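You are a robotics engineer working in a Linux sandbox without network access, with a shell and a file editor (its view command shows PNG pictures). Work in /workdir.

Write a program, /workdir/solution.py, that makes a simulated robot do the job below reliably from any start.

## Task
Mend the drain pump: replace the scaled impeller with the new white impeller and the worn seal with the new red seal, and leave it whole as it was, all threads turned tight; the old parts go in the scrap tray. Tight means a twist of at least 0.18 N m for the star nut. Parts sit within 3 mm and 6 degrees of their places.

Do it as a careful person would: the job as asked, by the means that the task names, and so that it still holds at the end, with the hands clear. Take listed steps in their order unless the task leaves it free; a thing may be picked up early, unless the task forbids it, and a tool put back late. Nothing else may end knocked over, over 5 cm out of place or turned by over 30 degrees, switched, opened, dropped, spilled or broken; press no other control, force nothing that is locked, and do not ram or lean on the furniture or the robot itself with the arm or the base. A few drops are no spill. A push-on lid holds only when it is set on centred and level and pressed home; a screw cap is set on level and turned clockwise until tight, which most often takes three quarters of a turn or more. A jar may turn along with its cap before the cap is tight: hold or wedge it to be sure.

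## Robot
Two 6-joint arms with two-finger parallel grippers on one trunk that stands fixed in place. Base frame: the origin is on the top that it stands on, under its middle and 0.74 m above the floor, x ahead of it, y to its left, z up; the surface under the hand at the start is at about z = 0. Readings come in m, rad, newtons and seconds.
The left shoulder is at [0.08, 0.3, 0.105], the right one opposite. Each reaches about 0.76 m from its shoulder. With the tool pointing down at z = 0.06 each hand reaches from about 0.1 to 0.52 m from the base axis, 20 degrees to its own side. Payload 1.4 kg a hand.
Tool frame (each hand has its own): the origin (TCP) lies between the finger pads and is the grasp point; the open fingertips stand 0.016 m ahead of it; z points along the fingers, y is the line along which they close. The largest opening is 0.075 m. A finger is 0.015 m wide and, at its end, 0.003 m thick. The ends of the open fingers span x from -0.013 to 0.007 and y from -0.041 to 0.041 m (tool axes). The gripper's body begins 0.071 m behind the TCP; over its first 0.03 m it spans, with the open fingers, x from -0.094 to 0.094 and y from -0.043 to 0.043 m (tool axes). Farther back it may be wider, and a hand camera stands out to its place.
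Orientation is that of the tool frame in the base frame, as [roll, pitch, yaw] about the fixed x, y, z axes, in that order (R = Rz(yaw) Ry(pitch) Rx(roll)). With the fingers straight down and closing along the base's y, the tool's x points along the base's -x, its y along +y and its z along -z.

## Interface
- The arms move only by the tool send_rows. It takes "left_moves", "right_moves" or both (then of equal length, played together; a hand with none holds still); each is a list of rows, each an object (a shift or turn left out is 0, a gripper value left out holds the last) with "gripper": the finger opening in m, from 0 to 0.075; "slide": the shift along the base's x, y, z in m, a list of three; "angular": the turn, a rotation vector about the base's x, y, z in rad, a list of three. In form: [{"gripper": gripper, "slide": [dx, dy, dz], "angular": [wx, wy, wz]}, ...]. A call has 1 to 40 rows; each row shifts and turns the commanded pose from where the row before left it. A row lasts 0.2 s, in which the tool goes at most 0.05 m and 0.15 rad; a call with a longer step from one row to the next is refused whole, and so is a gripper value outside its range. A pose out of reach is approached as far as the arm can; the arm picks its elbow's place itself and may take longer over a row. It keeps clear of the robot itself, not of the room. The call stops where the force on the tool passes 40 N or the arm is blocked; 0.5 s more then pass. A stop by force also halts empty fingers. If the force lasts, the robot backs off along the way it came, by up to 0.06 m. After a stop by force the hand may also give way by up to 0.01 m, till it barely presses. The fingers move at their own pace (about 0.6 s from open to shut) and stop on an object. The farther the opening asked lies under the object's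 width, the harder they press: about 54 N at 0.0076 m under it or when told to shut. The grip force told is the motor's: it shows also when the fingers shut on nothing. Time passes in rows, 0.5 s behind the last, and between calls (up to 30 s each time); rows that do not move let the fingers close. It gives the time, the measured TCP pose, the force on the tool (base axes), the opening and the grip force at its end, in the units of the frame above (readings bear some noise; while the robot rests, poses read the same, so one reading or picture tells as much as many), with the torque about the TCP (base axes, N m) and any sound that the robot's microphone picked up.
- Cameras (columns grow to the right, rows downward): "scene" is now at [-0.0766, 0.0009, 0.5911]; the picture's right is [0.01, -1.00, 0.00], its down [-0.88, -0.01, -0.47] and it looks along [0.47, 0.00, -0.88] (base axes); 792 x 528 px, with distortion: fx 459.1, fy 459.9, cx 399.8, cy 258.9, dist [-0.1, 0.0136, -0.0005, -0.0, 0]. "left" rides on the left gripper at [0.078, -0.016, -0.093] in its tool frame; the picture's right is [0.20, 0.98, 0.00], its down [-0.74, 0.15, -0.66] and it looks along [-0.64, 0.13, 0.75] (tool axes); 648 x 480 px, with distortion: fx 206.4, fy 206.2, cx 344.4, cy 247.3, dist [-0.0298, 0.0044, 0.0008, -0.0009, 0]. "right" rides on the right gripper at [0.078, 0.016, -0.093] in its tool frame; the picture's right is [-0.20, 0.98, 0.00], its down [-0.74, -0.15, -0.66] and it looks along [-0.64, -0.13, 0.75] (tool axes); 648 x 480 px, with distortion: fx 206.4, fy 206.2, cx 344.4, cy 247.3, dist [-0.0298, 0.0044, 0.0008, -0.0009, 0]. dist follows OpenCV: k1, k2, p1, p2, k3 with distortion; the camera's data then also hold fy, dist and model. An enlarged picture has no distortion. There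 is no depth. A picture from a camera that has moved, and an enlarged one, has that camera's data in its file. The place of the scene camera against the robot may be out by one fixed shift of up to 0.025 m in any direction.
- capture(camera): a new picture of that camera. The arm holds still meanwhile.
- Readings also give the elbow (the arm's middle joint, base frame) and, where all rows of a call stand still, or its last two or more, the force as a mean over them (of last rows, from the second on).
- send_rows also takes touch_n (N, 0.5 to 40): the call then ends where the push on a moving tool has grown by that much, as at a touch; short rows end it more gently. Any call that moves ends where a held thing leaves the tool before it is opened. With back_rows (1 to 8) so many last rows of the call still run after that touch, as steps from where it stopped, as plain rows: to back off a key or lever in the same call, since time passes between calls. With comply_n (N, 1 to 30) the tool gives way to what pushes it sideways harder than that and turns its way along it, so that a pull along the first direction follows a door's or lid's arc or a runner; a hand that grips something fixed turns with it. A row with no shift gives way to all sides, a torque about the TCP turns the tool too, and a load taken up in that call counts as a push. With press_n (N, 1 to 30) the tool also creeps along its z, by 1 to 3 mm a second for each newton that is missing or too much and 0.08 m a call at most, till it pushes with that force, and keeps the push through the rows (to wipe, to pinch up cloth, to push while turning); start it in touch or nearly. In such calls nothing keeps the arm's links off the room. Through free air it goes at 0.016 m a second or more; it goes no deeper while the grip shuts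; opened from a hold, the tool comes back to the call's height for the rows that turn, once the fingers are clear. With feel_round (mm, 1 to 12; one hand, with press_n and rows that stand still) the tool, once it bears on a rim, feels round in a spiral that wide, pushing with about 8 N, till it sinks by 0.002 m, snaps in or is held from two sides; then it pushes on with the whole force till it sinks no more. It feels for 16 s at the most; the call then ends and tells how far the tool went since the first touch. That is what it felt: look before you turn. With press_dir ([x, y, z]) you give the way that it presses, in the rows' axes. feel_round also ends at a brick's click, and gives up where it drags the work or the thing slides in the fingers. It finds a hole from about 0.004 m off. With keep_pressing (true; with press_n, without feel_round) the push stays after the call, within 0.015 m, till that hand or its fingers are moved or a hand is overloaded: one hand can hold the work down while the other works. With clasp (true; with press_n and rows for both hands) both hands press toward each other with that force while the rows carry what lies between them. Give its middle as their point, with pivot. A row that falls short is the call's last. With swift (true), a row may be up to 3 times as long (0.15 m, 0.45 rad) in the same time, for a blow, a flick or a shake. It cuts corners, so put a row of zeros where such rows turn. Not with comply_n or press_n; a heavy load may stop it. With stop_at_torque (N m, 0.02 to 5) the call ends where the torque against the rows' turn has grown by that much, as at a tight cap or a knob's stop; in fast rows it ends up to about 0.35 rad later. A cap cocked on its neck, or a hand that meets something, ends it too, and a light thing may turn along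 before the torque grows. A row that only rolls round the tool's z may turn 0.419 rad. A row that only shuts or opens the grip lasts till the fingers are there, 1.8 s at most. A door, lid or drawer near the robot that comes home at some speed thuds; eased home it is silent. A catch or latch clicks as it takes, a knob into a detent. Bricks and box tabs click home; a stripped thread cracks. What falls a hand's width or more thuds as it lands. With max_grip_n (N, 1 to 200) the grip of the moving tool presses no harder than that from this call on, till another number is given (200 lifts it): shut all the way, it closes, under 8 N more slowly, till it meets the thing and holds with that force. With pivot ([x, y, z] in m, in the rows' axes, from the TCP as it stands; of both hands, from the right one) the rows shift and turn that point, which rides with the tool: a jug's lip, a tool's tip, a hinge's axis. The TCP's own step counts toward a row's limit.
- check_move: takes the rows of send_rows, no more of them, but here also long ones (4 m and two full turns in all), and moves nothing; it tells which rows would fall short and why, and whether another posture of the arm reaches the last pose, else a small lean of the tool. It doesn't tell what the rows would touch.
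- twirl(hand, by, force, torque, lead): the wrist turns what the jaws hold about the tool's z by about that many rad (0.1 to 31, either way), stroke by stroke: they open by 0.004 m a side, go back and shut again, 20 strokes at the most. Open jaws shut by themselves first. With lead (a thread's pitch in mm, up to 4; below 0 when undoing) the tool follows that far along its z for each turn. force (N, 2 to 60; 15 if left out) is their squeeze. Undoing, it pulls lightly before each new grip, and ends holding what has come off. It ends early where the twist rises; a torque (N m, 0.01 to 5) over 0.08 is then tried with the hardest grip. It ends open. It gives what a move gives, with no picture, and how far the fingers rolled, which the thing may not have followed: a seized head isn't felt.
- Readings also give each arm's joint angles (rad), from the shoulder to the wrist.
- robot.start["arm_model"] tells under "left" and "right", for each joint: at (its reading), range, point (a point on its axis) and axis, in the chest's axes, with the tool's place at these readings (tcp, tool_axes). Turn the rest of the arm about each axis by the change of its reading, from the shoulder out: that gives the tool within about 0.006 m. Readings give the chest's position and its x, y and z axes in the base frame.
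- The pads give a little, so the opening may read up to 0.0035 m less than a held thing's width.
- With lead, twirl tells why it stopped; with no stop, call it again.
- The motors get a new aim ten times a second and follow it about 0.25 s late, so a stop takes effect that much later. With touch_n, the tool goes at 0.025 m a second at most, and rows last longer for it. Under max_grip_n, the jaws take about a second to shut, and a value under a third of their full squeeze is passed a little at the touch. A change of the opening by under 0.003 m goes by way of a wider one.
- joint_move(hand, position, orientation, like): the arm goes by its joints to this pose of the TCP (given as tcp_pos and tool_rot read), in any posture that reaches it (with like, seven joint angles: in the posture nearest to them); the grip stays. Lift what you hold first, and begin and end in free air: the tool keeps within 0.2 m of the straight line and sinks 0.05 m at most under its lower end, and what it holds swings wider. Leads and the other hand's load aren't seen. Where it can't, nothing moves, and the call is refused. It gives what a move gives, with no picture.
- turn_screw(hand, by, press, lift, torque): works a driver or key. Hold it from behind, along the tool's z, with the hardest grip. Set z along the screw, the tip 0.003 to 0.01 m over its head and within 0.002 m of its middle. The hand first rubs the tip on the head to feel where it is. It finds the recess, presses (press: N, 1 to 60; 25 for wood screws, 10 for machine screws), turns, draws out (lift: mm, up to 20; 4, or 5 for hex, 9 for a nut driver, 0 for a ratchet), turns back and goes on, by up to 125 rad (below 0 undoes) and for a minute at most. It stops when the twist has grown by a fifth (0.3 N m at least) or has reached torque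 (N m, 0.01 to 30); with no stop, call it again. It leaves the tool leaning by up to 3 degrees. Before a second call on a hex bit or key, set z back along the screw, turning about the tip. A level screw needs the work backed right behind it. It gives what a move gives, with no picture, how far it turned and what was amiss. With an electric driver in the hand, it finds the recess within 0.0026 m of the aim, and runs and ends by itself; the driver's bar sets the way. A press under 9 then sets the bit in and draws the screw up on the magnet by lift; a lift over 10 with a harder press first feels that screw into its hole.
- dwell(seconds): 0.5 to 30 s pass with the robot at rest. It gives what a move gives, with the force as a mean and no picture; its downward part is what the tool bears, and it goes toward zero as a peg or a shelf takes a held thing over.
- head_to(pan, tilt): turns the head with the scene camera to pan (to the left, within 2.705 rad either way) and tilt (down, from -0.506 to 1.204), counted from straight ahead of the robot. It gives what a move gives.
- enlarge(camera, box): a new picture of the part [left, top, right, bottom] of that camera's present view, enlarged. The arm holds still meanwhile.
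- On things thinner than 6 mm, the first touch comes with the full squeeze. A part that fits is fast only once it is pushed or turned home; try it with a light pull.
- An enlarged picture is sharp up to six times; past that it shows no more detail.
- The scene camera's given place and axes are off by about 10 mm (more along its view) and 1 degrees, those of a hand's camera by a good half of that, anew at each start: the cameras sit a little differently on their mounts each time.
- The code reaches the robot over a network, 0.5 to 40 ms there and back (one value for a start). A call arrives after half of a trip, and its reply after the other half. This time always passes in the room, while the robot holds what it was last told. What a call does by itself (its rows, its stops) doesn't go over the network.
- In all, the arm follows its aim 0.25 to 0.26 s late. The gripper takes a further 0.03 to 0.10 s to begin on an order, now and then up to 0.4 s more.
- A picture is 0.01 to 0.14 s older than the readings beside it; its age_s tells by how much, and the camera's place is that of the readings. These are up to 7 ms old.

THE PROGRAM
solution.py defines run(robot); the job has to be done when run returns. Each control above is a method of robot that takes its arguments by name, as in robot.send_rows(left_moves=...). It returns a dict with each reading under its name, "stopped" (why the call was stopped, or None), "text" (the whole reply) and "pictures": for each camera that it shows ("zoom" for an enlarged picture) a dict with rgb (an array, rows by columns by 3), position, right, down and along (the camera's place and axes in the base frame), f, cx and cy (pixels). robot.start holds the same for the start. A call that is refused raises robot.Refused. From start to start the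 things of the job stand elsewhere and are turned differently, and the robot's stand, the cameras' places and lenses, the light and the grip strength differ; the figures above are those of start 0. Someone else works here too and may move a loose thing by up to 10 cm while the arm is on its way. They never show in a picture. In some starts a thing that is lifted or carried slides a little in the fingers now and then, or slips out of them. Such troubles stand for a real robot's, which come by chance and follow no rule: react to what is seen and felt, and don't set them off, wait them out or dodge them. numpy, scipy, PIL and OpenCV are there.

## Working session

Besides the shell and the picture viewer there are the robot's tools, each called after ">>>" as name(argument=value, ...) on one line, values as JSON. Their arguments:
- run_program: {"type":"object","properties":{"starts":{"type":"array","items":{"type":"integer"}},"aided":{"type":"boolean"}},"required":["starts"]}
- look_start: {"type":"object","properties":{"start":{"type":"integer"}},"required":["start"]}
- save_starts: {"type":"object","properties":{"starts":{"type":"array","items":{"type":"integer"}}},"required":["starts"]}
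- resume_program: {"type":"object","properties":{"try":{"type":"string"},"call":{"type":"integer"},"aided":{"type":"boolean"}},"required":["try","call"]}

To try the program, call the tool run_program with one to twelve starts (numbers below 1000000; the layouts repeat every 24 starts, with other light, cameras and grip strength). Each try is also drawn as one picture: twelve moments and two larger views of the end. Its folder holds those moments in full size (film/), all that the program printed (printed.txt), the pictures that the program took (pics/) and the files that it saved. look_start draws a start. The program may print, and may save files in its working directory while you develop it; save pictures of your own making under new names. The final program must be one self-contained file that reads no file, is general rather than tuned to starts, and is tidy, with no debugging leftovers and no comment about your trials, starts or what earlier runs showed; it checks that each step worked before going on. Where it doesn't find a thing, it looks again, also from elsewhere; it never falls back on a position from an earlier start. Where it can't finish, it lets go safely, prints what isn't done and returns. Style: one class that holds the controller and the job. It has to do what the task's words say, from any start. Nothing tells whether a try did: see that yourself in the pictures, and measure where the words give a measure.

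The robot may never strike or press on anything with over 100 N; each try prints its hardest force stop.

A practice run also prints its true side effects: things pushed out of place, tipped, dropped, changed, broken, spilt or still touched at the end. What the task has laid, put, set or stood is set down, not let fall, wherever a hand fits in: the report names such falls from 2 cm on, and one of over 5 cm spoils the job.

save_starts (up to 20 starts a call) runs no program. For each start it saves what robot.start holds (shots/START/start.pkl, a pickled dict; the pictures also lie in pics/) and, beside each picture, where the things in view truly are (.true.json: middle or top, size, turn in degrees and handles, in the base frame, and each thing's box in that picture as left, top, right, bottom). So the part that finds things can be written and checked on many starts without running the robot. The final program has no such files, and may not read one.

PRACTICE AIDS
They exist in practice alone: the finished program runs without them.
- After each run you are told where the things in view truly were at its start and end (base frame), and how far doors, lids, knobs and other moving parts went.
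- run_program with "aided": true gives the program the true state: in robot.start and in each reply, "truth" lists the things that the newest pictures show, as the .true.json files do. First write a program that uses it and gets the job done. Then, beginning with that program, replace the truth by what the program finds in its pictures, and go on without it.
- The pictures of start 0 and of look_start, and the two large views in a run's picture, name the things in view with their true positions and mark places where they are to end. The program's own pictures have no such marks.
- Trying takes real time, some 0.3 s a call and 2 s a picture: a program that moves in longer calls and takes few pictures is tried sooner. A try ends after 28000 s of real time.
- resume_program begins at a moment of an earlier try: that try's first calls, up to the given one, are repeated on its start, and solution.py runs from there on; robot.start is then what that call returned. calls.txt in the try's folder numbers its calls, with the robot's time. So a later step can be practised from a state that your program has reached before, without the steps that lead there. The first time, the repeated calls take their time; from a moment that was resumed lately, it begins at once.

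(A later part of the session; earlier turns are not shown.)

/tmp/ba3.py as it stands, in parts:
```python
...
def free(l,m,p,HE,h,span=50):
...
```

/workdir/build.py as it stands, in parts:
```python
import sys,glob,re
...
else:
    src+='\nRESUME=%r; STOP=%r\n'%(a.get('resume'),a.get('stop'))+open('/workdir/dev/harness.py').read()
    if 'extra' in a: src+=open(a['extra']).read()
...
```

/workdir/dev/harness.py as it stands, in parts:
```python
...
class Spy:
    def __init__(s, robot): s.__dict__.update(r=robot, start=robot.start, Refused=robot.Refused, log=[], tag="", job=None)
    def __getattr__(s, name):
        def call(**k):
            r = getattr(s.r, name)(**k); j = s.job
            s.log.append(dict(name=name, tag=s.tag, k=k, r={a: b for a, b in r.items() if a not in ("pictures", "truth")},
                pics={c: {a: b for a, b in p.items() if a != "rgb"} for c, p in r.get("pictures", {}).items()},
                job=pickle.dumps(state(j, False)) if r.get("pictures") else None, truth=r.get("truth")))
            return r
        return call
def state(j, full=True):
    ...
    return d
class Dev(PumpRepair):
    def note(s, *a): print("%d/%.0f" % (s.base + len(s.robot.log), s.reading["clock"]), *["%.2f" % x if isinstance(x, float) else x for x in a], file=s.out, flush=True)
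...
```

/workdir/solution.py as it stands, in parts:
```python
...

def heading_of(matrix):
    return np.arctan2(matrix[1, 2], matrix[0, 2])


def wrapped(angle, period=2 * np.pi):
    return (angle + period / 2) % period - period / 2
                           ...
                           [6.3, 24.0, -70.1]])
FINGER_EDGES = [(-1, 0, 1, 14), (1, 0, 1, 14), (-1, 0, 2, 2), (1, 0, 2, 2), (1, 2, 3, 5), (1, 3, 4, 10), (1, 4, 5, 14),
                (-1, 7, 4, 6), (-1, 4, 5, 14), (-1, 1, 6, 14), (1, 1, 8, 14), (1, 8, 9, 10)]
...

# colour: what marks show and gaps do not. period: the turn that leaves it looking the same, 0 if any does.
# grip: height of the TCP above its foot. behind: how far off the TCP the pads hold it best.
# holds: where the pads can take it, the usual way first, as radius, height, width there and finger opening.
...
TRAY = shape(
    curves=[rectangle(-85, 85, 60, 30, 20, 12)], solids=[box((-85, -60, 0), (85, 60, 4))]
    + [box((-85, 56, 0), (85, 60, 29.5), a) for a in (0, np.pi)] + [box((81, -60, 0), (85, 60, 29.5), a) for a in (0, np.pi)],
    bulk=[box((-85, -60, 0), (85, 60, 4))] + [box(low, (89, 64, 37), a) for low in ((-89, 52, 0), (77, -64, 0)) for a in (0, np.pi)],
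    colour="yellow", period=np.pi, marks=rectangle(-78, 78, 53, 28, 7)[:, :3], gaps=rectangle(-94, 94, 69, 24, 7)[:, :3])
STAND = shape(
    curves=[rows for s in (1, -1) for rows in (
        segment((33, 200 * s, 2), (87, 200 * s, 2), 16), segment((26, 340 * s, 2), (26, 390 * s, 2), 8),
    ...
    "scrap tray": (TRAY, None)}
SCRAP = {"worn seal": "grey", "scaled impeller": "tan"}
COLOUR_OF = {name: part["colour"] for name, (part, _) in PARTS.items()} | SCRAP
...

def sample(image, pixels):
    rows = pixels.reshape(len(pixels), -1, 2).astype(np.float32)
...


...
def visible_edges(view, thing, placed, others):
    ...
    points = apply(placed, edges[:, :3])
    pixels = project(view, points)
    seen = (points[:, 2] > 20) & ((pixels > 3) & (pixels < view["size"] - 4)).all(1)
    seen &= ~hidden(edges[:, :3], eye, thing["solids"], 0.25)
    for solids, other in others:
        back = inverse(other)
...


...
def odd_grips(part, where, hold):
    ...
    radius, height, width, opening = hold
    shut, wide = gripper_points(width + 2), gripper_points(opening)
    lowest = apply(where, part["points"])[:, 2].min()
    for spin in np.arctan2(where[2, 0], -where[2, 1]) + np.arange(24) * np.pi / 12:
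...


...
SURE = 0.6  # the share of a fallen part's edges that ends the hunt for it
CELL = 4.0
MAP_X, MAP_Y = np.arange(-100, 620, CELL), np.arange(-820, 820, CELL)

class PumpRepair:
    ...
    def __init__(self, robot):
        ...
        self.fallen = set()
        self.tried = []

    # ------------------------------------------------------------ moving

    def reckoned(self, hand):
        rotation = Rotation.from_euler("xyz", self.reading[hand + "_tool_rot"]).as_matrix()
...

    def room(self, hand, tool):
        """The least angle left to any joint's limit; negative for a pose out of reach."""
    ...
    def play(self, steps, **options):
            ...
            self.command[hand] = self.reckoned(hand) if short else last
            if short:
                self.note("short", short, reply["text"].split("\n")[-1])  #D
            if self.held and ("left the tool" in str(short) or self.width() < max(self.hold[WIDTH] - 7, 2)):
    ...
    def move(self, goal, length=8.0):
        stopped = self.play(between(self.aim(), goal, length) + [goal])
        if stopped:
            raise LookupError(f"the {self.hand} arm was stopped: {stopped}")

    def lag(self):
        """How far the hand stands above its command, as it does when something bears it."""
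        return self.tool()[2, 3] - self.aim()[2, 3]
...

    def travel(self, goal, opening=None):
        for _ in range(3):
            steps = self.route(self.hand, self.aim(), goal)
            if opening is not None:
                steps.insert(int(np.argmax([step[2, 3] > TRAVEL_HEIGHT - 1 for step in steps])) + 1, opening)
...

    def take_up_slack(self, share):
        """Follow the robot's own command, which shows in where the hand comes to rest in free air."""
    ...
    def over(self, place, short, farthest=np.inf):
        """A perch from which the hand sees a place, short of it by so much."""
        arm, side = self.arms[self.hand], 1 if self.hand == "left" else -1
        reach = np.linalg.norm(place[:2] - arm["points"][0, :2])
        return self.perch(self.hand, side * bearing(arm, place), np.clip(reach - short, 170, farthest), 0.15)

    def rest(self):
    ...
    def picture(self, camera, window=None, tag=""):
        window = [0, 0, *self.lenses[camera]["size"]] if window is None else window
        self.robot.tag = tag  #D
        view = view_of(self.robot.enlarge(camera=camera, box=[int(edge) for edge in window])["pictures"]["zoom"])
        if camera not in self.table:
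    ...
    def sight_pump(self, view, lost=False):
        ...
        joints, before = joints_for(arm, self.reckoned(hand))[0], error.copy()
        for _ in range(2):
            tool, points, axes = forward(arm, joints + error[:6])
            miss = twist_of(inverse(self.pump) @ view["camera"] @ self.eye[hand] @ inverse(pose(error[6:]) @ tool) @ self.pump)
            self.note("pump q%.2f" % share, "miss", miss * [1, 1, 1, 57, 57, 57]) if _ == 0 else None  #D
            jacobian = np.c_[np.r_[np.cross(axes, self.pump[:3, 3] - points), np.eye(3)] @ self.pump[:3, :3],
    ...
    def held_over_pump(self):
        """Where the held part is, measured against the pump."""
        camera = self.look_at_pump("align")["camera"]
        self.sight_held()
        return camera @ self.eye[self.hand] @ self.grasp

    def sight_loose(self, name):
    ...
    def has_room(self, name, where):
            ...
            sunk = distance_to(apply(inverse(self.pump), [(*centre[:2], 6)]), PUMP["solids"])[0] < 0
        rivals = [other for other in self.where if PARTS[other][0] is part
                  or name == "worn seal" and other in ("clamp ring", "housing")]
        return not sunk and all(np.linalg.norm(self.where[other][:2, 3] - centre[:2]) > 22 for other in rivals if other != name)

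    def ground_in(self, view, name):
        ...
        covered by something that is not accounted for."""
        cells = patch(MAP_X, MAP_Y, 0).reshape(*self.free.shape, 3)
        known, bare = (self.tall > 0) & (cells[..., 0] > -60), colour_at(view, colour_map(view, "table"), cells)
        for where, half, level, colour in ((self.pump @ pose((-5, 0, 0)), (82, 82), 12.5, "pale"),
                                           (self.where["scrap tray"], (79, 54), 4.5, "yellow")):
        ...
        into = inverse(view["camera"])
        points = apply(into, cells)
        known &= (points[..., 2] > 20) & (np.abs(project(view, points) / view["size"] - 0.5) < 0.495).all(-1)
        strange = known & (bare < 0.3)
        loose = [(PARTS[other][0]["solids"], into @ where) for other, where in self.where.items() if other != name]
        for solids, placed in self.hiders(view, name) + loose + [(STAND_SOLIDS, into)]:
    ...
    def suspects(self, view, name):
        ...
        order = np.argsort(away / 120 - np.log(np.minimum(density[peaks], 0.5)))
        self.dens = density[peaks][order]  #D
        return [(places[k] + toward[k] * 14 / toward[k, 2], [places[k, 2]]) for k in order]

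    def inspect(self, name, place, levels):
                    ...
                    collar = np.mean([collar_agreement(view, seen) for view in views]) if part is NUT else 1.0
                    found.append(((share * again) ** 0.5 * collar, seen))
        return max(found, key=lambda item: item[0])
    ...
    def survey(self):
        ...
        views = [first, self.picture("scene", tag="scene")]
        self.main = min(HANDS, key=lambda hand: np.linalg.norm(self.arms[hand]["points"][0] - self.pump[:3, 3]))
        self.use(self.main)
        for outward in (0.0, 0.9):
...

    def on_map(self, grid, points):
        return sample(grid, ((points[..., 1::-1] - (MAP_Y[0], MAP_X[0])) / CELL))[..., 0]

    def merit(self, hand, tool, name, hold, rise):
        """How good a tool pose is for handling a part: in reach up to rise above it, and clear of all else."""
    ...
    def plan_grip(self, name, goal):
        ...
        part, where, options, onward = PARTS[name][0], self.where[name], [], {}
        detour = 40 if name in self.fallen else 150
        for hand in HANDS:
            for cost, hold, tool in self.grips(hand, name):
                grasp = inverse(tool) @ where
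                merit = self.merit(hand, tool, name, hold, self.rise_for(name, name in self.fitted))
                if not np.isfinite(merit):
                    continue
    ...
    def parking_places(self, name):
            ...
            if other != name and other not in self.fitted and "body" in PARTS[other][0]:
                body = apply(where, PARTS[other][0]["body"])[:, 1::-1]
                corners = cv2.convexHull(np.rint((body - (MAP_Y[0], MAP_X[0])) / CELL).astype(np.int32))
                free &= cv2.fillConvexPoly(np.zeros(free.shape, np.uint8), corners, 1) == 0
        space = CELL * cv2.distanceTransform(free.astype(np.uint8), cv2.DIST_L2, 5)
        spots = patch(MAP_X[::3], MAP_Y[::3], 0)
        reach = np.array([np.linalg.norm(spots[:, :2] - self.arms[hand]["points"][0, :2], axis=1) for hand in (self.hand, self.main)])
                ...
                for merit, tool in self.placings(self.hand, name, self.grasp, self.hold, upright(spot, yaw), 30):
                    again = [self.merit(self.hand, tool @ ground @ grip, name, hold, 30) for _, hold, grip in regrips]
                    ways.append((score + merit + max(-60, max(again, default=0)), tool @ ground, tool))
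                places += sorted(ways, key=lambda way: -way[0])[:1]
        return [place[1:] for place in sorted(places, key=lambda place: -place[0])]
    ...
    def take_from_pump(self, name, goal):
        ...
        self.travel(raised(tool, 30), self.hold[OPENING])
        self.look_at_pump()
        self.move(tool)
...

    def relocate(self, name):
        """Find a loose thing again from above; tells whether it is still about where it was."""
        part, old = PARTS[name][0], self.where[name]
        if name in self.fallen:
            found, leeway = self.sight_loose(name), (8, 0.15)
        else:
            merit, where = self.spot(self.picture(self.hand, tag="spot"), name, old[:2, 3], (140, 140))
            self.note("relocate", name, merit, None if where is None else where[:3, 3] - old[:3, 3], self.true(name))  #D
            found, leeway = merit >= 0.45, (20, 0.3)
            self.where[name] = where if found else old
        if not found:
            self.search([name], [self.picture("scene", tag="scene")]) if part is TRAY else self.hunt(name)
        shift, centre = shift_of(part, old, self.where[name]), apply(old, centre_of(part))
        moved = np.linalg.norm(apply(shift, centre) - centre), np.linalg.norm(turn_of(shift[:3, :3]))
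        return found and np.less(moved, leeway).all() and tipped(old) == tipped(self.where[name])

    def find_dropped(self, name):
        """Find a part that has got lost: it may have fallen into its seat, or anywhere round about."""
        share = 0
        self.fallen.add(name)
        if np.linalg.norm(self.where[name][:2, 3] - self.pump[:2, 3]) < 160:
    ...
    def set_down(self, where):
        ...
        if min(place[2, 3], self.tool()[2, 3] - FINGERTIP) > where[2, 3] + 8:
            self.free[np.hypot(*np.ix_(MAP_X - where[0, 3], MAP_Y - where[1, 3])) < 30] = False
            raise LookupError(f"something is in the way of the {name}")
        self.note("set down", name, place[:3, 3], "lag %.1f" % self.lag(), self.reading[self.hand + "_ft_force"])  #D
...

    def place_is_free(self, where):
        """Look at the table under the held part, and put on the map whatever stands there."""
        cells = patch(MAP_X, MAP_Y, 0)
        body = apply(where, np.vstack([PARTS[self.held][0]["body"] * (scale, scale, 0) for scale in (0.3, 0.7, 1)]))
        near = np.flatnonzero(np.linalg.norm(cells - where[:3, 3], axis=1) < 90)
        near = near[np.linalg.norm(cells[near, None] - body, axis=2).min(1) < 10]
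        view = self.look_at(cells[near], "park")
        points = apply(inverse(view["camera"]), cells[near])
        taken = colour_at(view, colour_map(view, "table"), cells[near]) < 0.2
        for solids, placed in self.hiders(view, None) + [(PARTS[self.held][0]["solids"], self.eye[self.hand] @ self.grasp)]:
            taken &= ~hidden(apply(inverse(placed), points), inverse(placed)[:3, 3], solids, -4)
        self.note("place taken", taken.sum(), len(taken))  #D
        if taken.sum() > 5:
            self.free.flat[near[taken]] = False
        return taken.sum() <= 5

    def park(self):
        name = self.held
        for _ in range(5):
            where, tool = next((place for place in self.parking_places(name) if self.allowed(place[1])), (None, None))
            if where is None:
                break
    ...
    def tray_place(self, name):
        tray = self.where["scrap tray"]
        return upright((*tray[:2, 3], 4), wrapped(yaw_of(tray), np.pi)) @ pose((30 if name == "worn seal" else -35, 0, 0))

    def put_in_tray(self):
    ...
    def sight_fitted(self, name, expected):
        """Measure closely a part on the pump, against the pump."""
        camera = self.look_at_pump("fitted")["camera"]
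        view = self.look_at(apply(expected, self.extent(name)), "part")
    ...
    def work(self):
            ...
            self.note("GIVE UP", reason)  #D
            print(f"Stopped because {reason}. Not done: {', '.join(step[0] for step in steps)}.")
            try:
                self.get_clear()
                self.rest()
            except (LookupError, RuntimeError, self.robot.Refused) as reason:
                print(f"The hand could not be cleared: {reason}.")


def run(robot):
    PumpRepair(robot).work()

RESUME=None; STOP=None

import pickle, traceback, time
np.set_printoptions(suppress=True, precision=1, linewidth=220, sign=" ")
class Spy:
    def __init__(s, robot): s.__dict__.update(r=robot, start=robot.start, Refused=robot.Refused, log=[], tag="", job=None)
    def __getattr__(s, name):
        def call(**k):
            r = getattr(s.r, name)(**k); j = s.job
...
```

View /workdir/v/a.png

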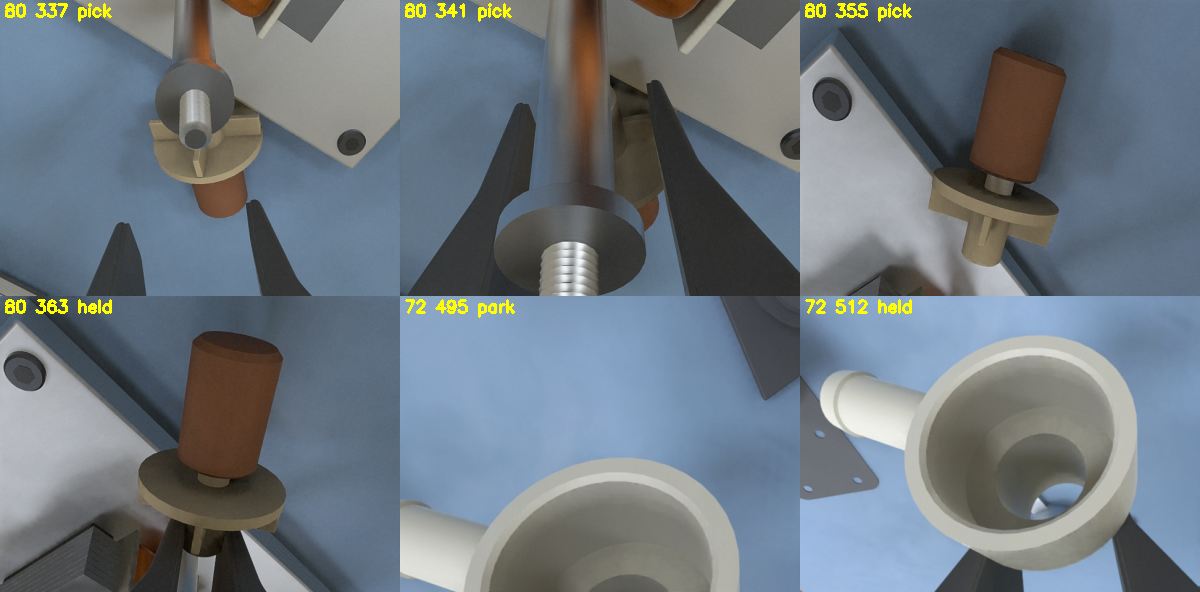

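```bash
cd /workdir; cat dev/ed.py; cat > /tmp/e1.py <<'EOF'
exec(open('/workdir/dev/ed.py').read())
sub(J,'''CELL = 4.0
''','''PATIENCE = 3000.0  # seconds
CELL = 4.0
''')
sub(J,'''        self.tried = []

    # ------------------------------------------------------------ moving''','''        # Grips that have failed on a fallen part, and places where it was not found again.
        self.tried, self.doubtful = [], []
        self.deadline = self.reading["clock"] + PATIENCE

    # ------------------------------------------------------------ moving''')
sub(J,'''        self.sight_held()
        self.tried = []
''','''        self.sight_held()
        self.tried, self.doubtful = [], []
''')
sub(J,'''    def travel(self, goal, opening=None):
        for _ in range(3):''','''    def travel(self, goal, opening=None):
        if self.reading["clock"] > self.deadline:
            raise RuntimeError("the job is taking far too long")
        for _ in range(3):''')
sub(J,'''                break
        if stopped:
            raise LookupError(f"the {self.hand} arm was stopped: {stopped}")
        if self.lag() > 10''','''                break
        if stopped:
            self.draw_in()
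            raise LookupError(f"the {self.hand} arm was stopped: {stopped}")
        if self.lag() > 10''')
sub(J,'''    def take_up_slack(self, share):''','''    def draw_in(self):
        """Take a hand that is high up and far out back toward its shoulder, away from what it has met."""
        inward = np.r_[self.arms[self.hand]["points"][0, :2] - self.aim()[:2, 3], 0]
        if self.aim()[2, 3] > TRAVEL_HEIGHT - 30 and np.linalg.norm(inward) > 260:
            self.move(self.eased(self.hand, pose(60 * unit(inward)) @ self.aim()))

    def take_up_slack(self, share):''')
sub(J,'''                    found.append(((share * again) ** 0.5 * collar, seen))''','''                    letdowns = sum(np.linalg.norm(apply(seen, centre_of(part)) - old) < 20 for old in self.doubtful)
                    found.append(((share * again) ** 0.5 * collar * 0.85 ** letdowns, seen))''')
method('relocate','''    def relocate(self, name):
        """Find a loose thing again from above; tells whether it is still about where it was."""
        part, old = PARTS[name][0], self.where[name]
        centre = apply(old, centre_of(part))
        if name in self.fallen:
            found, leeway = self.sight_loose(name), (8, 0.15)
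            self.doubtful += [centre] * (not found)
        else:
            merit, where = self.spot(self.picture(self.hand, tag="spot"), name, old[:2, 3], (140, 140))
            self.note("relocate", name, merit, None if where is None else where[:3, 3] - old[:3, 3], self.true(name))  #D
            found, leeway = merit >= 0.45, (20, 0.3)
            self.where[name] = where if found else old
        if not found and part is TRAY:
            self.search([name], [self.picture("scene", tag="scene")])
        elif not found:
            self.hunt(name)
        shift = shift_of(part, old, self.where[name])
        moved = np.linalg.norm(apply(shift, centre) - centre), np.linalg.norm(turn_of(shift[:3, :3]))
        return found and np.less(moved, leeway).all() and tipped(old) == tipped(self.where[name])
''',J)
sub(J,'''                    again = [self.merit(self.hand, tool @ ground @ grip, name, hold, 30) for _, hold, grip in regrips]
                    ways.append((score + merit + max(-60, max(again, default=0)), tool @ ground, tool))
''','''                    if self.on_map(space, apply(tool @ self.grasp, part["points"])).min() > 6:
                        again = [self.merit(self.hand, tool @ ground @ grip, name, hold, 30) for _, hold, grip in regrips]
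                        ways.append((score + merit + max(-60, max(again, default=0)), tool @ ground, tool))
''')
method('place_is_free','''    def place_is_free(self, where):
        """Look at the table under the held part, and put on the map whatever stands there."""
        part, cells = PARTS[self.held][0], patch(MAP_X, MAP_Y, 0)
        lies = where @ inverse(footing(part, self.grasp, self.hold)) @ self.grasp
        body = apply(lies, np.vstack([part["points"] * (scale, scale, 1) for scale in (0.3, 0.7, 1)])) * (1, 1, 0)
        near = np.flatnonzero(np.linalg.norm(cells - where[:3, 3], axis=1) < 90)
        near = near[np.linalg.norm(cells[near, None] - body, axis=2).min(1) < 10]
        view = self.look_at(cells[near], "park")
        points = apply(inverse(view["camera"]), cells[near])
        taken = in_sight(view, points) & (colour_at(view, colour_map(view, "table"), cells[near]) < 0.2)
        for solids, placed in self.hiders(view, None) + [(part["solids"], self.eye[self.hand] @ self.grasp)]:
            taken &= ~hidden(apply(inverse(placed), points), inverse(placed)[:3, 3], solids, -4)
        self.note("place taken", taken.sum(), len(taken))  #D
        if taken.sum() > 5:
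            self.free.flat[near[taken]] = False
            self.rule_out(where, 8)
        return taken.sum() <= 5

    def rule_out(self, where, radius):
        self.free[np.hypot(*np.ix_(MAP_X - where[0, 3], MAP_Y - where[1, 3])) < radius] = False
''',J)
sub(J,'''            self.free[np.hypot(*np.ix_(MAP_X - where[0, 3], MAP_Y - where[1, 3])) < 30] = False
''','''            self.rule_out(where, 30)
''')
sub(J,'''        points = apply(into, cells)
        known &= (points[..., 2] > 20) & (np.abs(project(view, points) / view["size"] - 0.5) < 0.495).all(-1)
        strange = known & (bare < 0.3)
''','''        strange = known & in_sight(view, apply(into, cells)) & (bare < 0.3)
''')
sub(C,'''def sample(image, pixels):''','''def in_sight(view, points):
    """Which points, given in the camera's frame, fall inside the picture."""
    pixels = project(view, points)
    return (points[..., 2] > 20) & ((pixels > 3) & (pixels < view["size"] - 4)).all(-1)


def sample(image, pixels):''')
sub(C,'''    pixels = project(view, points)
    seen = (points[:, 2] > 20) & ((pixels > 3) & (pixels < view["size"] - 4)).all(1)
    seen &= ~hidden(edges[:, :3], eye, thing["solids"], 0.25)
''','''    seen = in_sight(view, points) & ~hidden(edges[:, :3], eye, thing["solids"], 0.25)
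''')
sub(J,'''            print(f"Stopped because {reason}. Not done: {', '.join(step[0] for step in steps)}.")
            try:
                self.get_clear()
                self.rest()
            except (LookupError, RuntimeError, self.robot.Refused) as reason:
                print(f"The hand could not be cleared: {reason}.")
''','''            print(f"Stopped because {reason}. Not done: {', '.join(step[0] for step in steps)}.")
            self.withdraw()

    def withdraw(self):
        """Leave the unfinished job with the hand empty and out of the way."""
        self.deadline = np.inf
        for way in (self.get_clear, self.let_go) if self.hand else ():
            try:
                way()
                return self.rest()
            except (LookupError, RuntimeError, self.robot.Refused) as reason:
                print(f"The hand is not yet clear: {reason}.")

    def let_go(self):
        """Lower what is still held where the hand is, until something bears it, and open the fingers."""
        if self.held:
            self.lower(self.tool()[2, 3])
            self.release(self.hold[OPENING])
''')
sub(A,'''def heading_of(matrix):
    return np.arctan2(matrix[1, 2], matrix[0, 2])


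''','')
EOF
python3 /tmp/e1.py; grep -n "heading_of" src/*; python3 build.py final; python3 -m pyflakes solution.py; awk 'length>120' solution.py | wc -l; wc solution.py
```

```text
import re
B,C,D,J,A=['/workdir/src/%s.py'%n for n in ('b_parts','c_vision','d_arm','e_job','a_geom')]
def sub(f,a,b,n=1):
    s=open(f).read(); assert s.count(a)>=1,(f,a); assert n==0 or s.count(a)==n,(a,s.count(a)); open(f,'w').write(s.replace(a,b))
def method(name,new,f=J):
    """replace a whole method (or top-level function)"""
    s=open(f).read(); ind='    ' if f==J else ''
    m=re.search(r'^%sdef %s\(.*?(?=^\n+(%s(def|#)|\S)|\Z)'%(ind,name,ind),s,re.S|re.M); assert m,name
    open(f,'w').write(s[:m.start()]+new.strip('\n')+'\n'+s[m.end():] if new else s[:m.start()]+s[m.end():].lstrip('\n'))
49
  1943  12501 103647 solution.pyTraceback (most recent call last):
  File "/workdir/build.py", line 9, in <module>
    compile(src,'s','exec'); open('/workdir/solution.py','w').write(src)
    ~~~~~~~^^^^^^^^^^^^^^^^
  File "s", line 840
    if self.held and ("left the tool" in str(short) or self.width() < max(self.hold[WIDTH] - 7, 2)):
    ^^
IndentationError: expected an indented block after 'if' statement on line 839
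python3.13: No module named pyflakes
```

```bash
cd /workdir; python3 - <<'EOF'
exec(open('/workdir/dev/ed.py').read())
sub(J,'''            if short:
                self.note("short"''','''            if short:  #D
                self.note("short"''')
EOF
python3 build.py final; awk 'length>120 {print FILENAME":"FNR": "length}' solution.py | wc -l; awk 'length>120' solution.py; wc solution.py; grep -n "tag" solution.py
```

```text
31
SEAL_SECTION = [(24.7, 0), (27.3, 0), (28.45, 1.15), (28.45, 4.5), (27.3, 5.65), (24.7, 5.65), (23.4, 4.35), (23.4, 1.3)]
    rods=[((0, 0, 29), (0, 0, 58), 18.1, 8), ((0, 0, 2), (0, 0, 24), 28.6, 6), ((-31, 0, 11.9), (-57, 0, 11.9), 9.05, 26)],
    curves=[circle(5.2, 54, 16), circle(6.2, 53, 16), circle(19.05, 36, 40), circle(19.05, 33, 40), circle(9.95, 1.3, 20),
    + [box((-85, 56, 0), (85, 60, 29.5), a) for a in (0, np.pi)] + [box((81, -60, 0), (85, 60, 29.5), a) for a in (0, np.pi)],
    bulk=[box((-85, -60, 0), (85, 60, 4))] + [box(low, (89, 64, 37), a) for low in ((-89, 52, 0), (77, -64, 0)) for a in (0, np.pi)],
    colour="yellow", period=np.pi, marks=rectangle(-78, 78, 53, 28, 7)[:, :3], gaps=rectangle(-94, 94, 69, 24, 7)[:, :3])
    return max((placed @ upright((0, 0, 0), yaw) for yaw in np.linspace(-within, within, 61 if within < 1 else 281)), key=support)
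            np.add.at(kernel, tuple(np.rint(spun(points, [yaw])[:, :2] / step + size).astype(int).T), weight / len(points))
    rgb = cv2.remap(smooth, project(view, points).astype(np.float32), None, cv2.INTER_LINEAR, borderMode=cv2.BORDER_REPLICATE)
    swivel, roll = bearing(arm, tool[:3, 3]) * arm["axes"][0, 2], -wrist_of(arm, tool)[2] * arm["axes"][5] @ arm["tool"][:3, 2]
                if sunk < 4 and distance_to(apply(inverse(where) @ tool, np.vstack([shut, wide])), part["solids"]).min() > 0:
            short = reply["stopped"] or ("out of reach" in reply["text"] or "would meet" in reply["text"]) and "out of reach"
                keep = min(keep, *(np.linalg.norm(end[:2] - centre) + 300 * u for end, u in ((first, t), (last, 1 - t))))
            miss = twist_of(inverse(self.pump) @ view["camera"] @ self.eye[hand] @ inverse(pose(error[6:]) @ tool) @ self.pump)
            guesses += slide(view, part, [guess @ pose((0, 0, z)) for guess in guesses for z in (-5, 0, 5)], others, span, 4)
        return not sunk and all(np.linalg.norm(self.where[other][:2, 3] - centre[:2]) > 22 for other in rivals if other != name)
        """Look closely, from two sides, for a part that lies anyhow near a place; gives how sure that is, and its pose."""
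        self.use(min(HANDS, key=lambda hand: np.linalg.norm(self.arms[hand]["points"][0] - place) - 100 * (hand == self.hand)))
        self.free |= colour_at(view, colour_map(view, "table"), patch(MAP_X, MAP_Y, 0).reshape(*self.free.shape, 3)) > 0.5
        self.tall = CELL * (cv2.distanceTransform(1 - tall, cv2.DIST_L2, 5) - cv2.distanceTransform(tall, cv2.DIST_L2, 5))
        things = [(PARTS[other][0], where) for other, where in self.where.items() if other != name] + [(PUMP, self.pump)]
        gaps = [distance_to(apply(inverse(where), points), thing.get("bulk", thing["solids"])) for thing, where in things
        ways = [(self.merit(hand, tool, name, hold, rise) - 6 * (part is RING and k > 0), tool) for k, tool in enumerate(tools)
                merit -= sum(12 for old in self.tried if np.abs(twist_of(inverse(old) @ tool) * [1, 1, 1, 40, 40, 40]).max() < 10)
                        onward[key] = self.placings(hand, name, grasp, hold, goal, self.rise_for(name, name not in self.fitted))
        reach = np.array([np.linalg.norm(spots[:, :2] - self.arms[hand]["points"][0, :2], axis=1) for hand in (self.hand, self.main)])
                        again = [self.merit(self.hand, tool @ ground @ grip, name, hold, 30) for _, hold, grip in regrips]
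        self.move(raised(upright(where[:3, 3], yaw_of(nearest_turn(part, where, self.tool() @ ground))) @ inverse(ground), 9))
        self.where[name] = settled(part, upright((*place[:2, 3], where[2, 3]), yaw_of(place)) @ inverse(ground) @ self.grasp, 0.3)
        return upright((*tray[:2, 3], 4), wrapped(yaw_of(tray), np.pi)) @ pose((30 if name == "worn seal" else -35, 0, 0))
                + [(f"fit the {name}", self.fit, name) for name in ("white impeller", "red seal", "housing", "clamp ring")]
 1868 11891 98074 solution.py
977:    def picture(self, camera, window=None, tag=""):
990:    def close_up(self, camera, points, tag=""):
995:            return self.picture(camera, None, tag)
999:        return self.picture(camera, np.r_[middle - half, middle + half], tag)
1001:    def look_at(self, points, tag=""):
1002:        return self.close_up(self.hand, apply(self.eye[self.hand] @ inverse(self.tool()), points), tag)
1038:            view = self.picture(hand, tag="calib")
1077:    def look_at_pump(self, tag="pump"):
1080:        for view in (lambda: self.look_at(points, tag), lambda: self.picture(self.hand, tag=tag)):
1222:        for view in chain([self.picture(self.hand, tag="spot")], self.sweeps(last)):
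1243:        view = self.picture("scene", tag="scene")
1272:                yield self.picture(hand, tag="sweep")
1303:        views = [first, self.picture("scene", tag="scene")]
1308:            views.append(self.picture(self.main, tag="sweep"))
1503:            merit, where = self.spot(self.picture(self.hand, tag="spot"), name, old[:2, 3], (140, 140))
1507:            self.search([name], [self.picture("scene", tag="scene")])
```

```bash
cd /workdir; cp -r src src_v8; cat > /tmp/e2.py <<'EOF'
exec(open('/workdir/dev/ed.py').read())
import re
# ---- picture tags were for development only
s=open(J).read()
s=s.replace('        self.robot.tag = tag  #D\n','')
s=s.replace(', window=None, tag="")',', window=None)').replace(', points, tag="")',', points)').replace('look_at_pump(self, tag="pump")','look_at_pump(self)')
s=s.replace('self.picture(camera, None, tag)','self.picture(camera)').replace(', tag)',')').replace(', tag=tag)',')')
s=re.sub(r', tag="\w+"\)',')',s)
for t in ('finger','held','pick','fallen','park','part'): 
    assert s.count(', "%s")'%t)==1,t
    s=s.replace(', "%s")'%t,')')
s=s.replace('look_at_pump("align")','look_at_pump()').replace('look_at_pump("fitted")','look_at_pump()')
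s=s.replace('        self.dens = density[peaks][order]  #D\n','')
assert 'tag' not in s
open(J,'w').write(s)
# ---- parts
sub(B,'''SEAL_SECTION = [(24.7, 0), (27.3, 0), (28.45, 1.15), (28.45, 4.5), (27.3, 5.65), (24.7, 5.65), (23.4, 4.35), (23.4, 1.3)]''',
'''SEAL_SECTION = [(24.7, 0), (27.3, 0), (28.45, 1.15), (28.45, 4.5),
                (27.3, 5.65), (24.7, 5.65), (23.4, 4.35), (23.4, 1.3)]''')
sub(B,'''((0, 0, 2), (0, 0, 24), 28.6, 6), ((-31''','''((0, 0, 2), (0, 0, 24), 28.6, 6),
          ((-31''')
sub(B,'''circle(19.05, 33, 40), circle(9.95, 1.3, 20),
            circle(9.95, 26.7''','''circle(19.05, 33, 40),
            circle(9.95, 1.3, 20), circle(9.95, 26.7''')
sub(B,'''    curves=[rectangle(-85, 85, 60, 30, 20, 12)], solids=[box((-85, -60, 0), (85, 60, 4))]
    + [box((-85, 56, 0), (85, 60, 29.5), a) for a in (0, np.pi)] + [box((81, -60, 0), (85, 60, 29.5), a) for a in (0, np.pi)],
    bulk=[box((-85, -60, 0), (85, 60, 4))] + [box(low, (89, 64, 37), a) for low in ((-89, 52, 0), (77, -64, 0)) for a in (0, np.pi)],
    colour="yellow", period=np.pi, marks=rectangle(-78, 78, 53, 28, 7)[:, :3], gaps=rectangle(-94, 94, 69, 24, 7)[:, :3])
''','''    curves=[rectangle(-85, 85, 60, 30, 20, 12)],
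    solids=[TRAY_FLOOR] + [box(low, (85, 60, 29.5), a) for low in ((-85, 56, 0), (81, -60, 0)) for a in (0, np.pi)],
    bulk=[TRAY_FLOOR] + [box(low, (89, 64, 37), a) for low in ((-89, 52, 0), (77, -64, 0)) for a in (0, np.pi)],
    colour="yellow", period=np.pi,
    marks=rectangle(-78, 78, 53, 28, 7)[:, :3], gaps=rectangle(-94, 94, 69, 24, 7)[:, :3])
''')
sub(B,'''
# colour: what marks''','''TRAY_FLOOR = box((-85, -60, 0), (85, 60, 4))

# colour: what marks''')
sub(B,'''STAND = shape(''','''# The robot's own stand: the edges of the arms' base plates, and the mast and the arms' feet.
STAND = shape(''')
sub(B,'''FINGER_EDGES = [''','''# Each edge: which finger, from which corner to which, and how many points.
FINGER_EDGES = [''')
sub(B,'''SCRAP = {''','''SCRAP = {''')
# ---- vision
sub(C,'''    return max((placed @ upright((0, 0, 0), yaw) for yaw in np.linspace(-within, within, 61 if within < 1 else 281)), key=support)
''','''    yaws = np.linspace(-within, within, 61 if within < 1 else 281)
    return max((placed @ upright((0, 0, 0), yaw) for yaw in yaws), key=support)
''')
sub(C,'''            np.add.at(kernel, tuple(np.rint(spun(points, [yaw])[:, :2] / step + size).astype(int).T), weight / len(points))
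''','''            cells = np.rint(spun(points, [yaw])[:, :2] / step + size).astype(int)
            np.add.at(kernel, tuple(cells.T), weight / len(points))
''')
sub(C,'''    rgb = cv2.remap(smooth, project(view, points).astype(np.float32), None, cv2.INTER_LINEAR, borderMode=cv2.BORDER_REPLICATE)
''','''    sources = project(view, points).astype(np.float32)
    rgb = cv2.remap(smooth, sources, None, cv2.INTER_LINEAR, borderMode=cv2.BORDER_REPLICATE)
''')
# ---- arm
sub(D,'''    swivel, roll = bearing(arm, tool[:3, 3]) * arm["axes"][0, 2], -wrist_of(arm, tool)[2] * arm["axes"][5] @ arm["tool"][:3, 2]
''','''    swivel = bearing(arm, tool[:3, 3]) * arm["axes"][0, 2]
    roll = -wrist_of(arm, tool)[2] * arm["axes"][5] @ arm["tool"][:3, 2]
''')
sub(D,'''                if sunk < 4 and distance_to(apply(inverse(where) @ tool, np.vstack([shut, wide])), part["solids"]).min() > 0:
''','''                if sunk < 4 and distance_to(apply(inverse(where) @ tool, both), part["solids"]).min() > 0:
''')
sub(D,'''    shut, wide = gripper_points(width + 2), gripper_points(opening)
''','''    wide = gripper_points(opening)
    both = np.vstack([gripper_points(width + 2), wide])
''')
# ---- job
sub(J,'''            short = reply["stopped"] or ("out of reach" in reply["text"] or "would meet" in reply["text"]) and "out of reach"
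''','''            short = reply["stopped"]
            if not short and ("out of reach" in reply["text"] or "would meet" in reply["text"]):
                short = "out of reach"
''')
sub(J,'''                keep = min(keep, *(np.linalg.norm(end[:2] - centre) + 300 * u for end, u in ((first, t), (last, 1 - t))))
''','''                keep = min(keep, np.linalg.norm(first[:2] - centre) + 300 * t,
                           np.linalg.norm(last[:2] - centre) + 300 * (1 - t))
''')
sub(J,'''        for _ in range(2):
            tool, points, axes = forward(arm, joints + error[:6])
            miss = twist_of(inverse(self.pump) @ view["camera"] @ self.eye[hand] @ inverse(pose(error[6:]) @ tool) @ self.pump)
''','''        measured = inverse(self.pump) @ view["camera"] @ self.eye[hand]
        for _ in range(2):
            tool, points, axes = forward(arm, joints + error[:6])
            miss = twist_of(measured @ inverse(pose(error[6:]) @ tool) @ self.pump)
''')
sub(J,'''            guesses += slide(view, part, [guess @ pose((0, 0, z)) for guess in guesses for z in (-5, 0, 5)], others, span, 4)
''','''            heights = [guess @ pose((0, 0, z)) for guess in guesses for z in (-5, 0, 5)]
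            guesses += slide(view, part, heights, others, span, 4)
''')
sub(J,'''        rivals = [other for other in self.where if PARTS[other][0] is part
                  or name == "worn seal" and other in ("clamp ring", "housing")]
        return not sunk and all(np.linalg.norm(self.where[other][:2, 3] - centre[:2]) > 22 for other in rivals if other != name)
''','''        alike = ("clamp ring", "housing") if name == "worn seal" else ()
        rivals = [self.where[other][:2, 3] for other in self.where
                  if other != name and (PARTS[other][0] is part or other in alike)]
        return not sunk and all(np.linalg.norm(rival - centre[:2]) > 22 for rival in rivals)
''')
sub(J,'''"""Look closely, from two sides, for a part that lies anyhow near a place; gives how sure that is, and its pose."""''',
'''"""Look from two sides for a part that lies anyhow near a place; gives how sure that is, and its pose."""''')
sub(J,'''        self.use(min(HANDS, key=lambda hand: np.linalg.norm(self.arms[hand]["points"][0] - place) - 100 * (hand == self.hand)))
''','''        self.use(min(HANDS, key=lambda hand: self.reach(hand, place) - 100 * (hand == self.hand)))
''')
sub(J,'''        self.main = min(HANDS, key=lambda hand: np.linalg.norm(self.arms[hand]["points"][0] - self.pump[:3, 3]))
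''','''        self.main = min(HANDS, key=lambda hand: self.reach(hand, self.pump[:3, 3]))
''')
sub(J,'''        arm, side = self.arms[self.hand], 1 if self.hand == "left" else -1
        reach = np.linalg.norm(place[:2] - arm["points"][0, :2])
        return self.perch(self.hand, side * bearing(arm, place), np.clip(reach - short, 170, farthest), 0.15)
''','''        outward = bearing(self.arms[self.hand], place) * (1 if self.hand == "left" else -1)
        return self.perch(self.hand, outward, np.clip(self.reach(self.hand, place) - short, 170, farthest), 0.15)
''')
sub(J,'''    def room(self, hand, tool):''','''    def reach(self, hand, places):
        """How far places are from the axis that an arm swivels about."""
        return np.linalg.norm(places[..., :2] - self.arms[hand]["points"][0, :2], axis=-1)

    def room(self, hand, tool):''')
sub(J,'''        reach = np.array([np.linalg.norm(spots[:, :2] - self.arms[hand]["points"][0, :2], axis=1) for hand in (self.hand, self.main)])
''','''        reach = np.array([self.reach(hand, spots) for hand in (self.hand, self.main)])
''')
sub(J,'''        self.free |= colour_at(view, colour_map(view, "table"), patch(MAP_X, MAP_Y, 0).reshape(*self.free.shape, 3)) > 0.5
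''','''        cells = patch(MAP_X, MAP_Y, 0).reshape(*self.free.shape, 3)
        self.free |= colour_at(view, colour_map(view, "table"), cells) > 0.5
''')
sub(J,'''        self.tall = CELL * (cv2.distanceTransform(1 - tall, cv2.DIST_L2, 5) - cv2.distanceTransform(tall, cv2.DIST_L2, 5))
''','''        self.tall = depth_in(tall == 0) - depth_in(tall)
''')
sub(J,'''        space = CELL * cv2.distanceTransform(free.astype(np.uint8), cv2.DIST_L2, 5)
''','''        space = depth_in(free)
''')
sub(J,'''    def on_map(self, grid, points):
        return sample(grid, ((points[..., 1::-1] - (MAP_Y[0], MAP_X[0])) / CELL))[..., 0]

''','')
sub(J,'self.on_map(','on_map(',0)
sub(J,'''CELL = 4.0
MAP_X, MAP_Y = np.arange(-100, 620, CELL), np.arange(-820, 820, CELL)
''','')
s=open(J).read()
s='''# ---------------------------------------------------------------- maps of the table

CELL = 4.0
MAP_X, MAP_Y = np.arange(-100, 620, CELL), np.arange(-820, 820, CELL)


def map_pixels(points):
    return (points[..., 1::-1] - (MAP_Y[0], MAP_X[0])) / CELL


def on_map(grid, points):
    return sample(grid, map_pixels(points))[..., 0]


def depth_in(region):
    """How far each cell of a region lies from its border."""
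    return CELL * cv2.distanceTransform(region.astype(np.uint8), cv2.DIST_L2, 5)


'''+s
open(J,'w').write(s)
sub(J,'''                body = apply(where, PARTS[other][0]["body"])[:, 1::-1]
                corners = cv2.convexHull(np.rint((body - (MAP_Y[0], MAP_X[0])) / CELL).astype(np.int32))
''','''                corners = cv2.convexHull(np.rint(map_pixels(apply(where, PARTS[other][0]["body"]))).astype(np.int32))
''')
sub(J,'''        things = [(PARTS[other][0], where) for other, where in self.where.items() if other != name] + [(PUMP, self.pump)]
        gaps = [distance_to(apply(inverse(where), points), thing.get("bulk", thing["solids"])) for thing, where in things
                if np.linalg.norm(where[:2, 3] - tool[:2, 3]) < 230]
''','''        things = [(PARTS[other][0], where) for other, where in self.where.items() if other != name]
        gaps = [distance_to(apply(inverse(where), points), thing.get("bulk", thing["solids"]))
                for thing, where in things + [(PUMP, self.pump)] if np.linalg.norm(where[:2, 3] - tool[:2, 3]) < 230]
''')
sub(J,'''        ways = [(self.merit(hand, tool, name, hold, rise) - 6 * (part is RING and k > 0), tool) for k, tool in enumerate(tools)
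                if abs(''','''        ways = [(self.merit(hand, tool, name, hold, rise) - 6 * (part is RING and k > 0), tool)
                for k, tool in enumerate(tools) if abs(''')
sub(J,'''                merit -= sum(12 for old in self.tried if np.abs(twist_of(inverse(old) @ tool) * [1, 1, 1, 40, 40, 40]).max() < 10)
''','''                merit -= 12 * sum((np.abs(twist_of(inverse(old) @ tool)) < SAME_GRIP).all() for old in self.tried)
''')
sub(J,'''PATIENCE = 3000.0''','''SAME_GRIP = (10, 10, 10, 0.25, 0.25, 0.25)
PATIENCE = 3000.0''')
sub(J,'''                        onward[key] = self.placings(hand, name, grasp, hold, goal, self.rise_for(name, name not in self.fitted))
''','''                        onward[key] = self.placings(hand, name, grasp, hold, goal, rise_there)
''')
sub(J,'''                merit = self.merit(hand, tool, name, hold, self.rise_for(name, name in self.fitted))
''','''                merit = self.merit(hand, tool, name, hold, rise_here)
''')
sub(J,'''        detour = 40 if name in self.fallen else 150
''','''        rise_here, rise_there = self.rise_for(name, name in self.fitted), self.rise_for(name, name not in self.fitted)
        detour = 40 if name in self.fallen else 150
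''')
sub(J,'''                        again = [self.merit(self.hand, tool @ ground @ grip, name, hold, 30) for _, hold, grip in regrips]
                        ways.append((score + merit + max(-60, max(again, default=0)), tool @ ground, tool))
''','''                        where = tool @ ground
                        again = [self.merit(self.hand, where @ grip, name, hold, 30) for _, hold, grip in regrips]
                        ways.append((score + merit + max(-60, max(again, default=0)), where, tool))
''')
sub(J,'''        self.move(raised(upright(where[:3, 3], yaw_of(nearest_turn(part, where, self.tool() @ ground))) @ inverse(ground), 9))
''','''        yaw = yaw_of(nearest_turn(part, where, self.tool() @ ground))
        self.move(raised(upright(where[:3, 3], yaw) @ inverse(ground), 9))
''')
sub(J,'''        self.where[name] = settled(part, upright((*place[:2, 3], where[2, 3]), yaw_of(place)) @ inverse(ground) @ self.grasp, 0.3)
''','''        place = upright((*place[:2, 3], where[2, 3]), yaw_of(place))
        self.where[name] = settled(part, place @ inverse(ground) @ self.grasp, 0.3)
''')
sub(J,'''        tray = self.where["scrap tray"]
        return upright((*tray[:2, 3], 4), wrapped(yaw_of(tray), np.pi)) @ pose((30 if name == "worn seal" else -35, 0, 0))
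''','''        """Each old part has one half of the tray's floor."""
        tray, along = self.where["scrap tray"], 30 if name == "worn seal" else -35
        return upright((*tray[:2, 3], 4), wrapped(yaw_of(tray), np.pi)) @ pose((along, 0, 0))
''')
sub(J,'''                + [(f"fit the {name}", self.fit, name) for name in ("white impeller", "red seal", "housing", "clamp ring")]
''','''                + [(f"fit the {name}", self.fit, name) for name in ("white impeller", "red seal")]
                + [(f"put back the {name}", self.fit, name) for name in ("housing", "clamp ring")]
''')
# blank lines between the files' sections
for f in (C,D):
    t=open(f).read().rstrip('\n')+'\n\n\n'; open(f,'w').write(t)
t=open(B).read().rstrip('\n')+'\n\n\n'; open(B,'w').write(t)
# dev harness: tag from the caller, and a cap
H='/workdir/dev/harness.py'
sub(H,'''            r = getattr(s.r, name)(**k); j = s.job
''','''            r = getattr(s.r, name)(**k); j = s.job
            f = __import__("sys")._getframe(1)
            while f.f_code.co_name in ("picture", "close_up", "look_at", "<lambda>"): f = f.f_back
            s.tag = f.f_code.co_name
            if len(s.log) > 1500: raise KeyboardInterrupt
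''')
EOF
python3 /tmp/e2.py && python3 build.py final; awk 'length>120' solution.py; wc solution.py
python3 - <<'EOF'
import ast,re,collections
s=open('/workdir/solution.py').read(); t=ast.parse(s)
names=collections.Counter(re.findall(r'[A-Za-z_]\w*',s))
for n in ast.walk(t):
    if isinstance(n,ast.FunctionDef):
        if names[n.name]<2: print('unused def',n.name)
        st={x.id for x in ast.walk(n) if isinstance(x,ast.Name) and isinstance(x.ctx,ast.Store)}|{a.arg for a in n.args.args}
        ld={x.id for x in ast.walk(n) if isinstance(x,ast.Name) and isinstance(x.ctx,ast.Load)}
        u=st-ld-{'_'}
        if u: print(n.name,'unused',u)
        if not ast.get_docstring(n) and n.end_lineno-n.lineno>6: print('   nodoc',n.name,n.end_lineno-n.lineno)
for n in t.body:
    if isinstance(n,ast.Assign):
        for x in ast.walk(n.targets[0]):
            if isinstance(x,ast.Name) and names[x.id]<2: print('unused const',x.id)
# undefined names
import builtins
g={}; exec(s,g)
import symtable
def walk(tb):
    for sy in tb.get_symbols():
        if sy.is_global() and sy.is_referenced() and sy.get_name() not in g and not hasattr(builtins,sy.get_name()): print('UNDEFINED',sy.get_name(),tb.get_name())
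    for c in tb.get_children(): walk(c)
walk(symtable.symtable(s,'s','exec'))
attrs=set(re.findall(r'self\.(\w+)',s)); print([a for a in attrs if not hasattr(g['PumpRepair'],a) and not re.search(r'self\.%s\b[^=\n]*= '%a, s[s.index('def __init__'):s.index('def reckoned')])])
EOF
```

```text
 1913 11973 98723 solution.py
   nodoc edges_from 11
unused def __init__
   nodoc __init__ 23
   nodoc travel 15
   nodoc picture 11
extent unused {'self'}
rise_for unused {'self'}
   nodoc take_from_pump 12
   nodoc take_loose 21
   nodoc park 16
   nodoc put_in_tray 15
nut_height unused {'askew'}
   nodoc unscrew 11
   nodoc steps 8
   nodoc work 8
UNDEFINED y top
UNDEFINED x top
UNDEFINED at top
UNDEFINED r top
UNDEFINED z top
UNDEFINED count top
UNDEFINED z0 top
UNDEFINED z1 top
UNDEFINED a top
UNDEFINED low top
UNDEFINED s top
UNDEFINED rows top
UNDEFINED name top
UNDEFINED part top
[]
```

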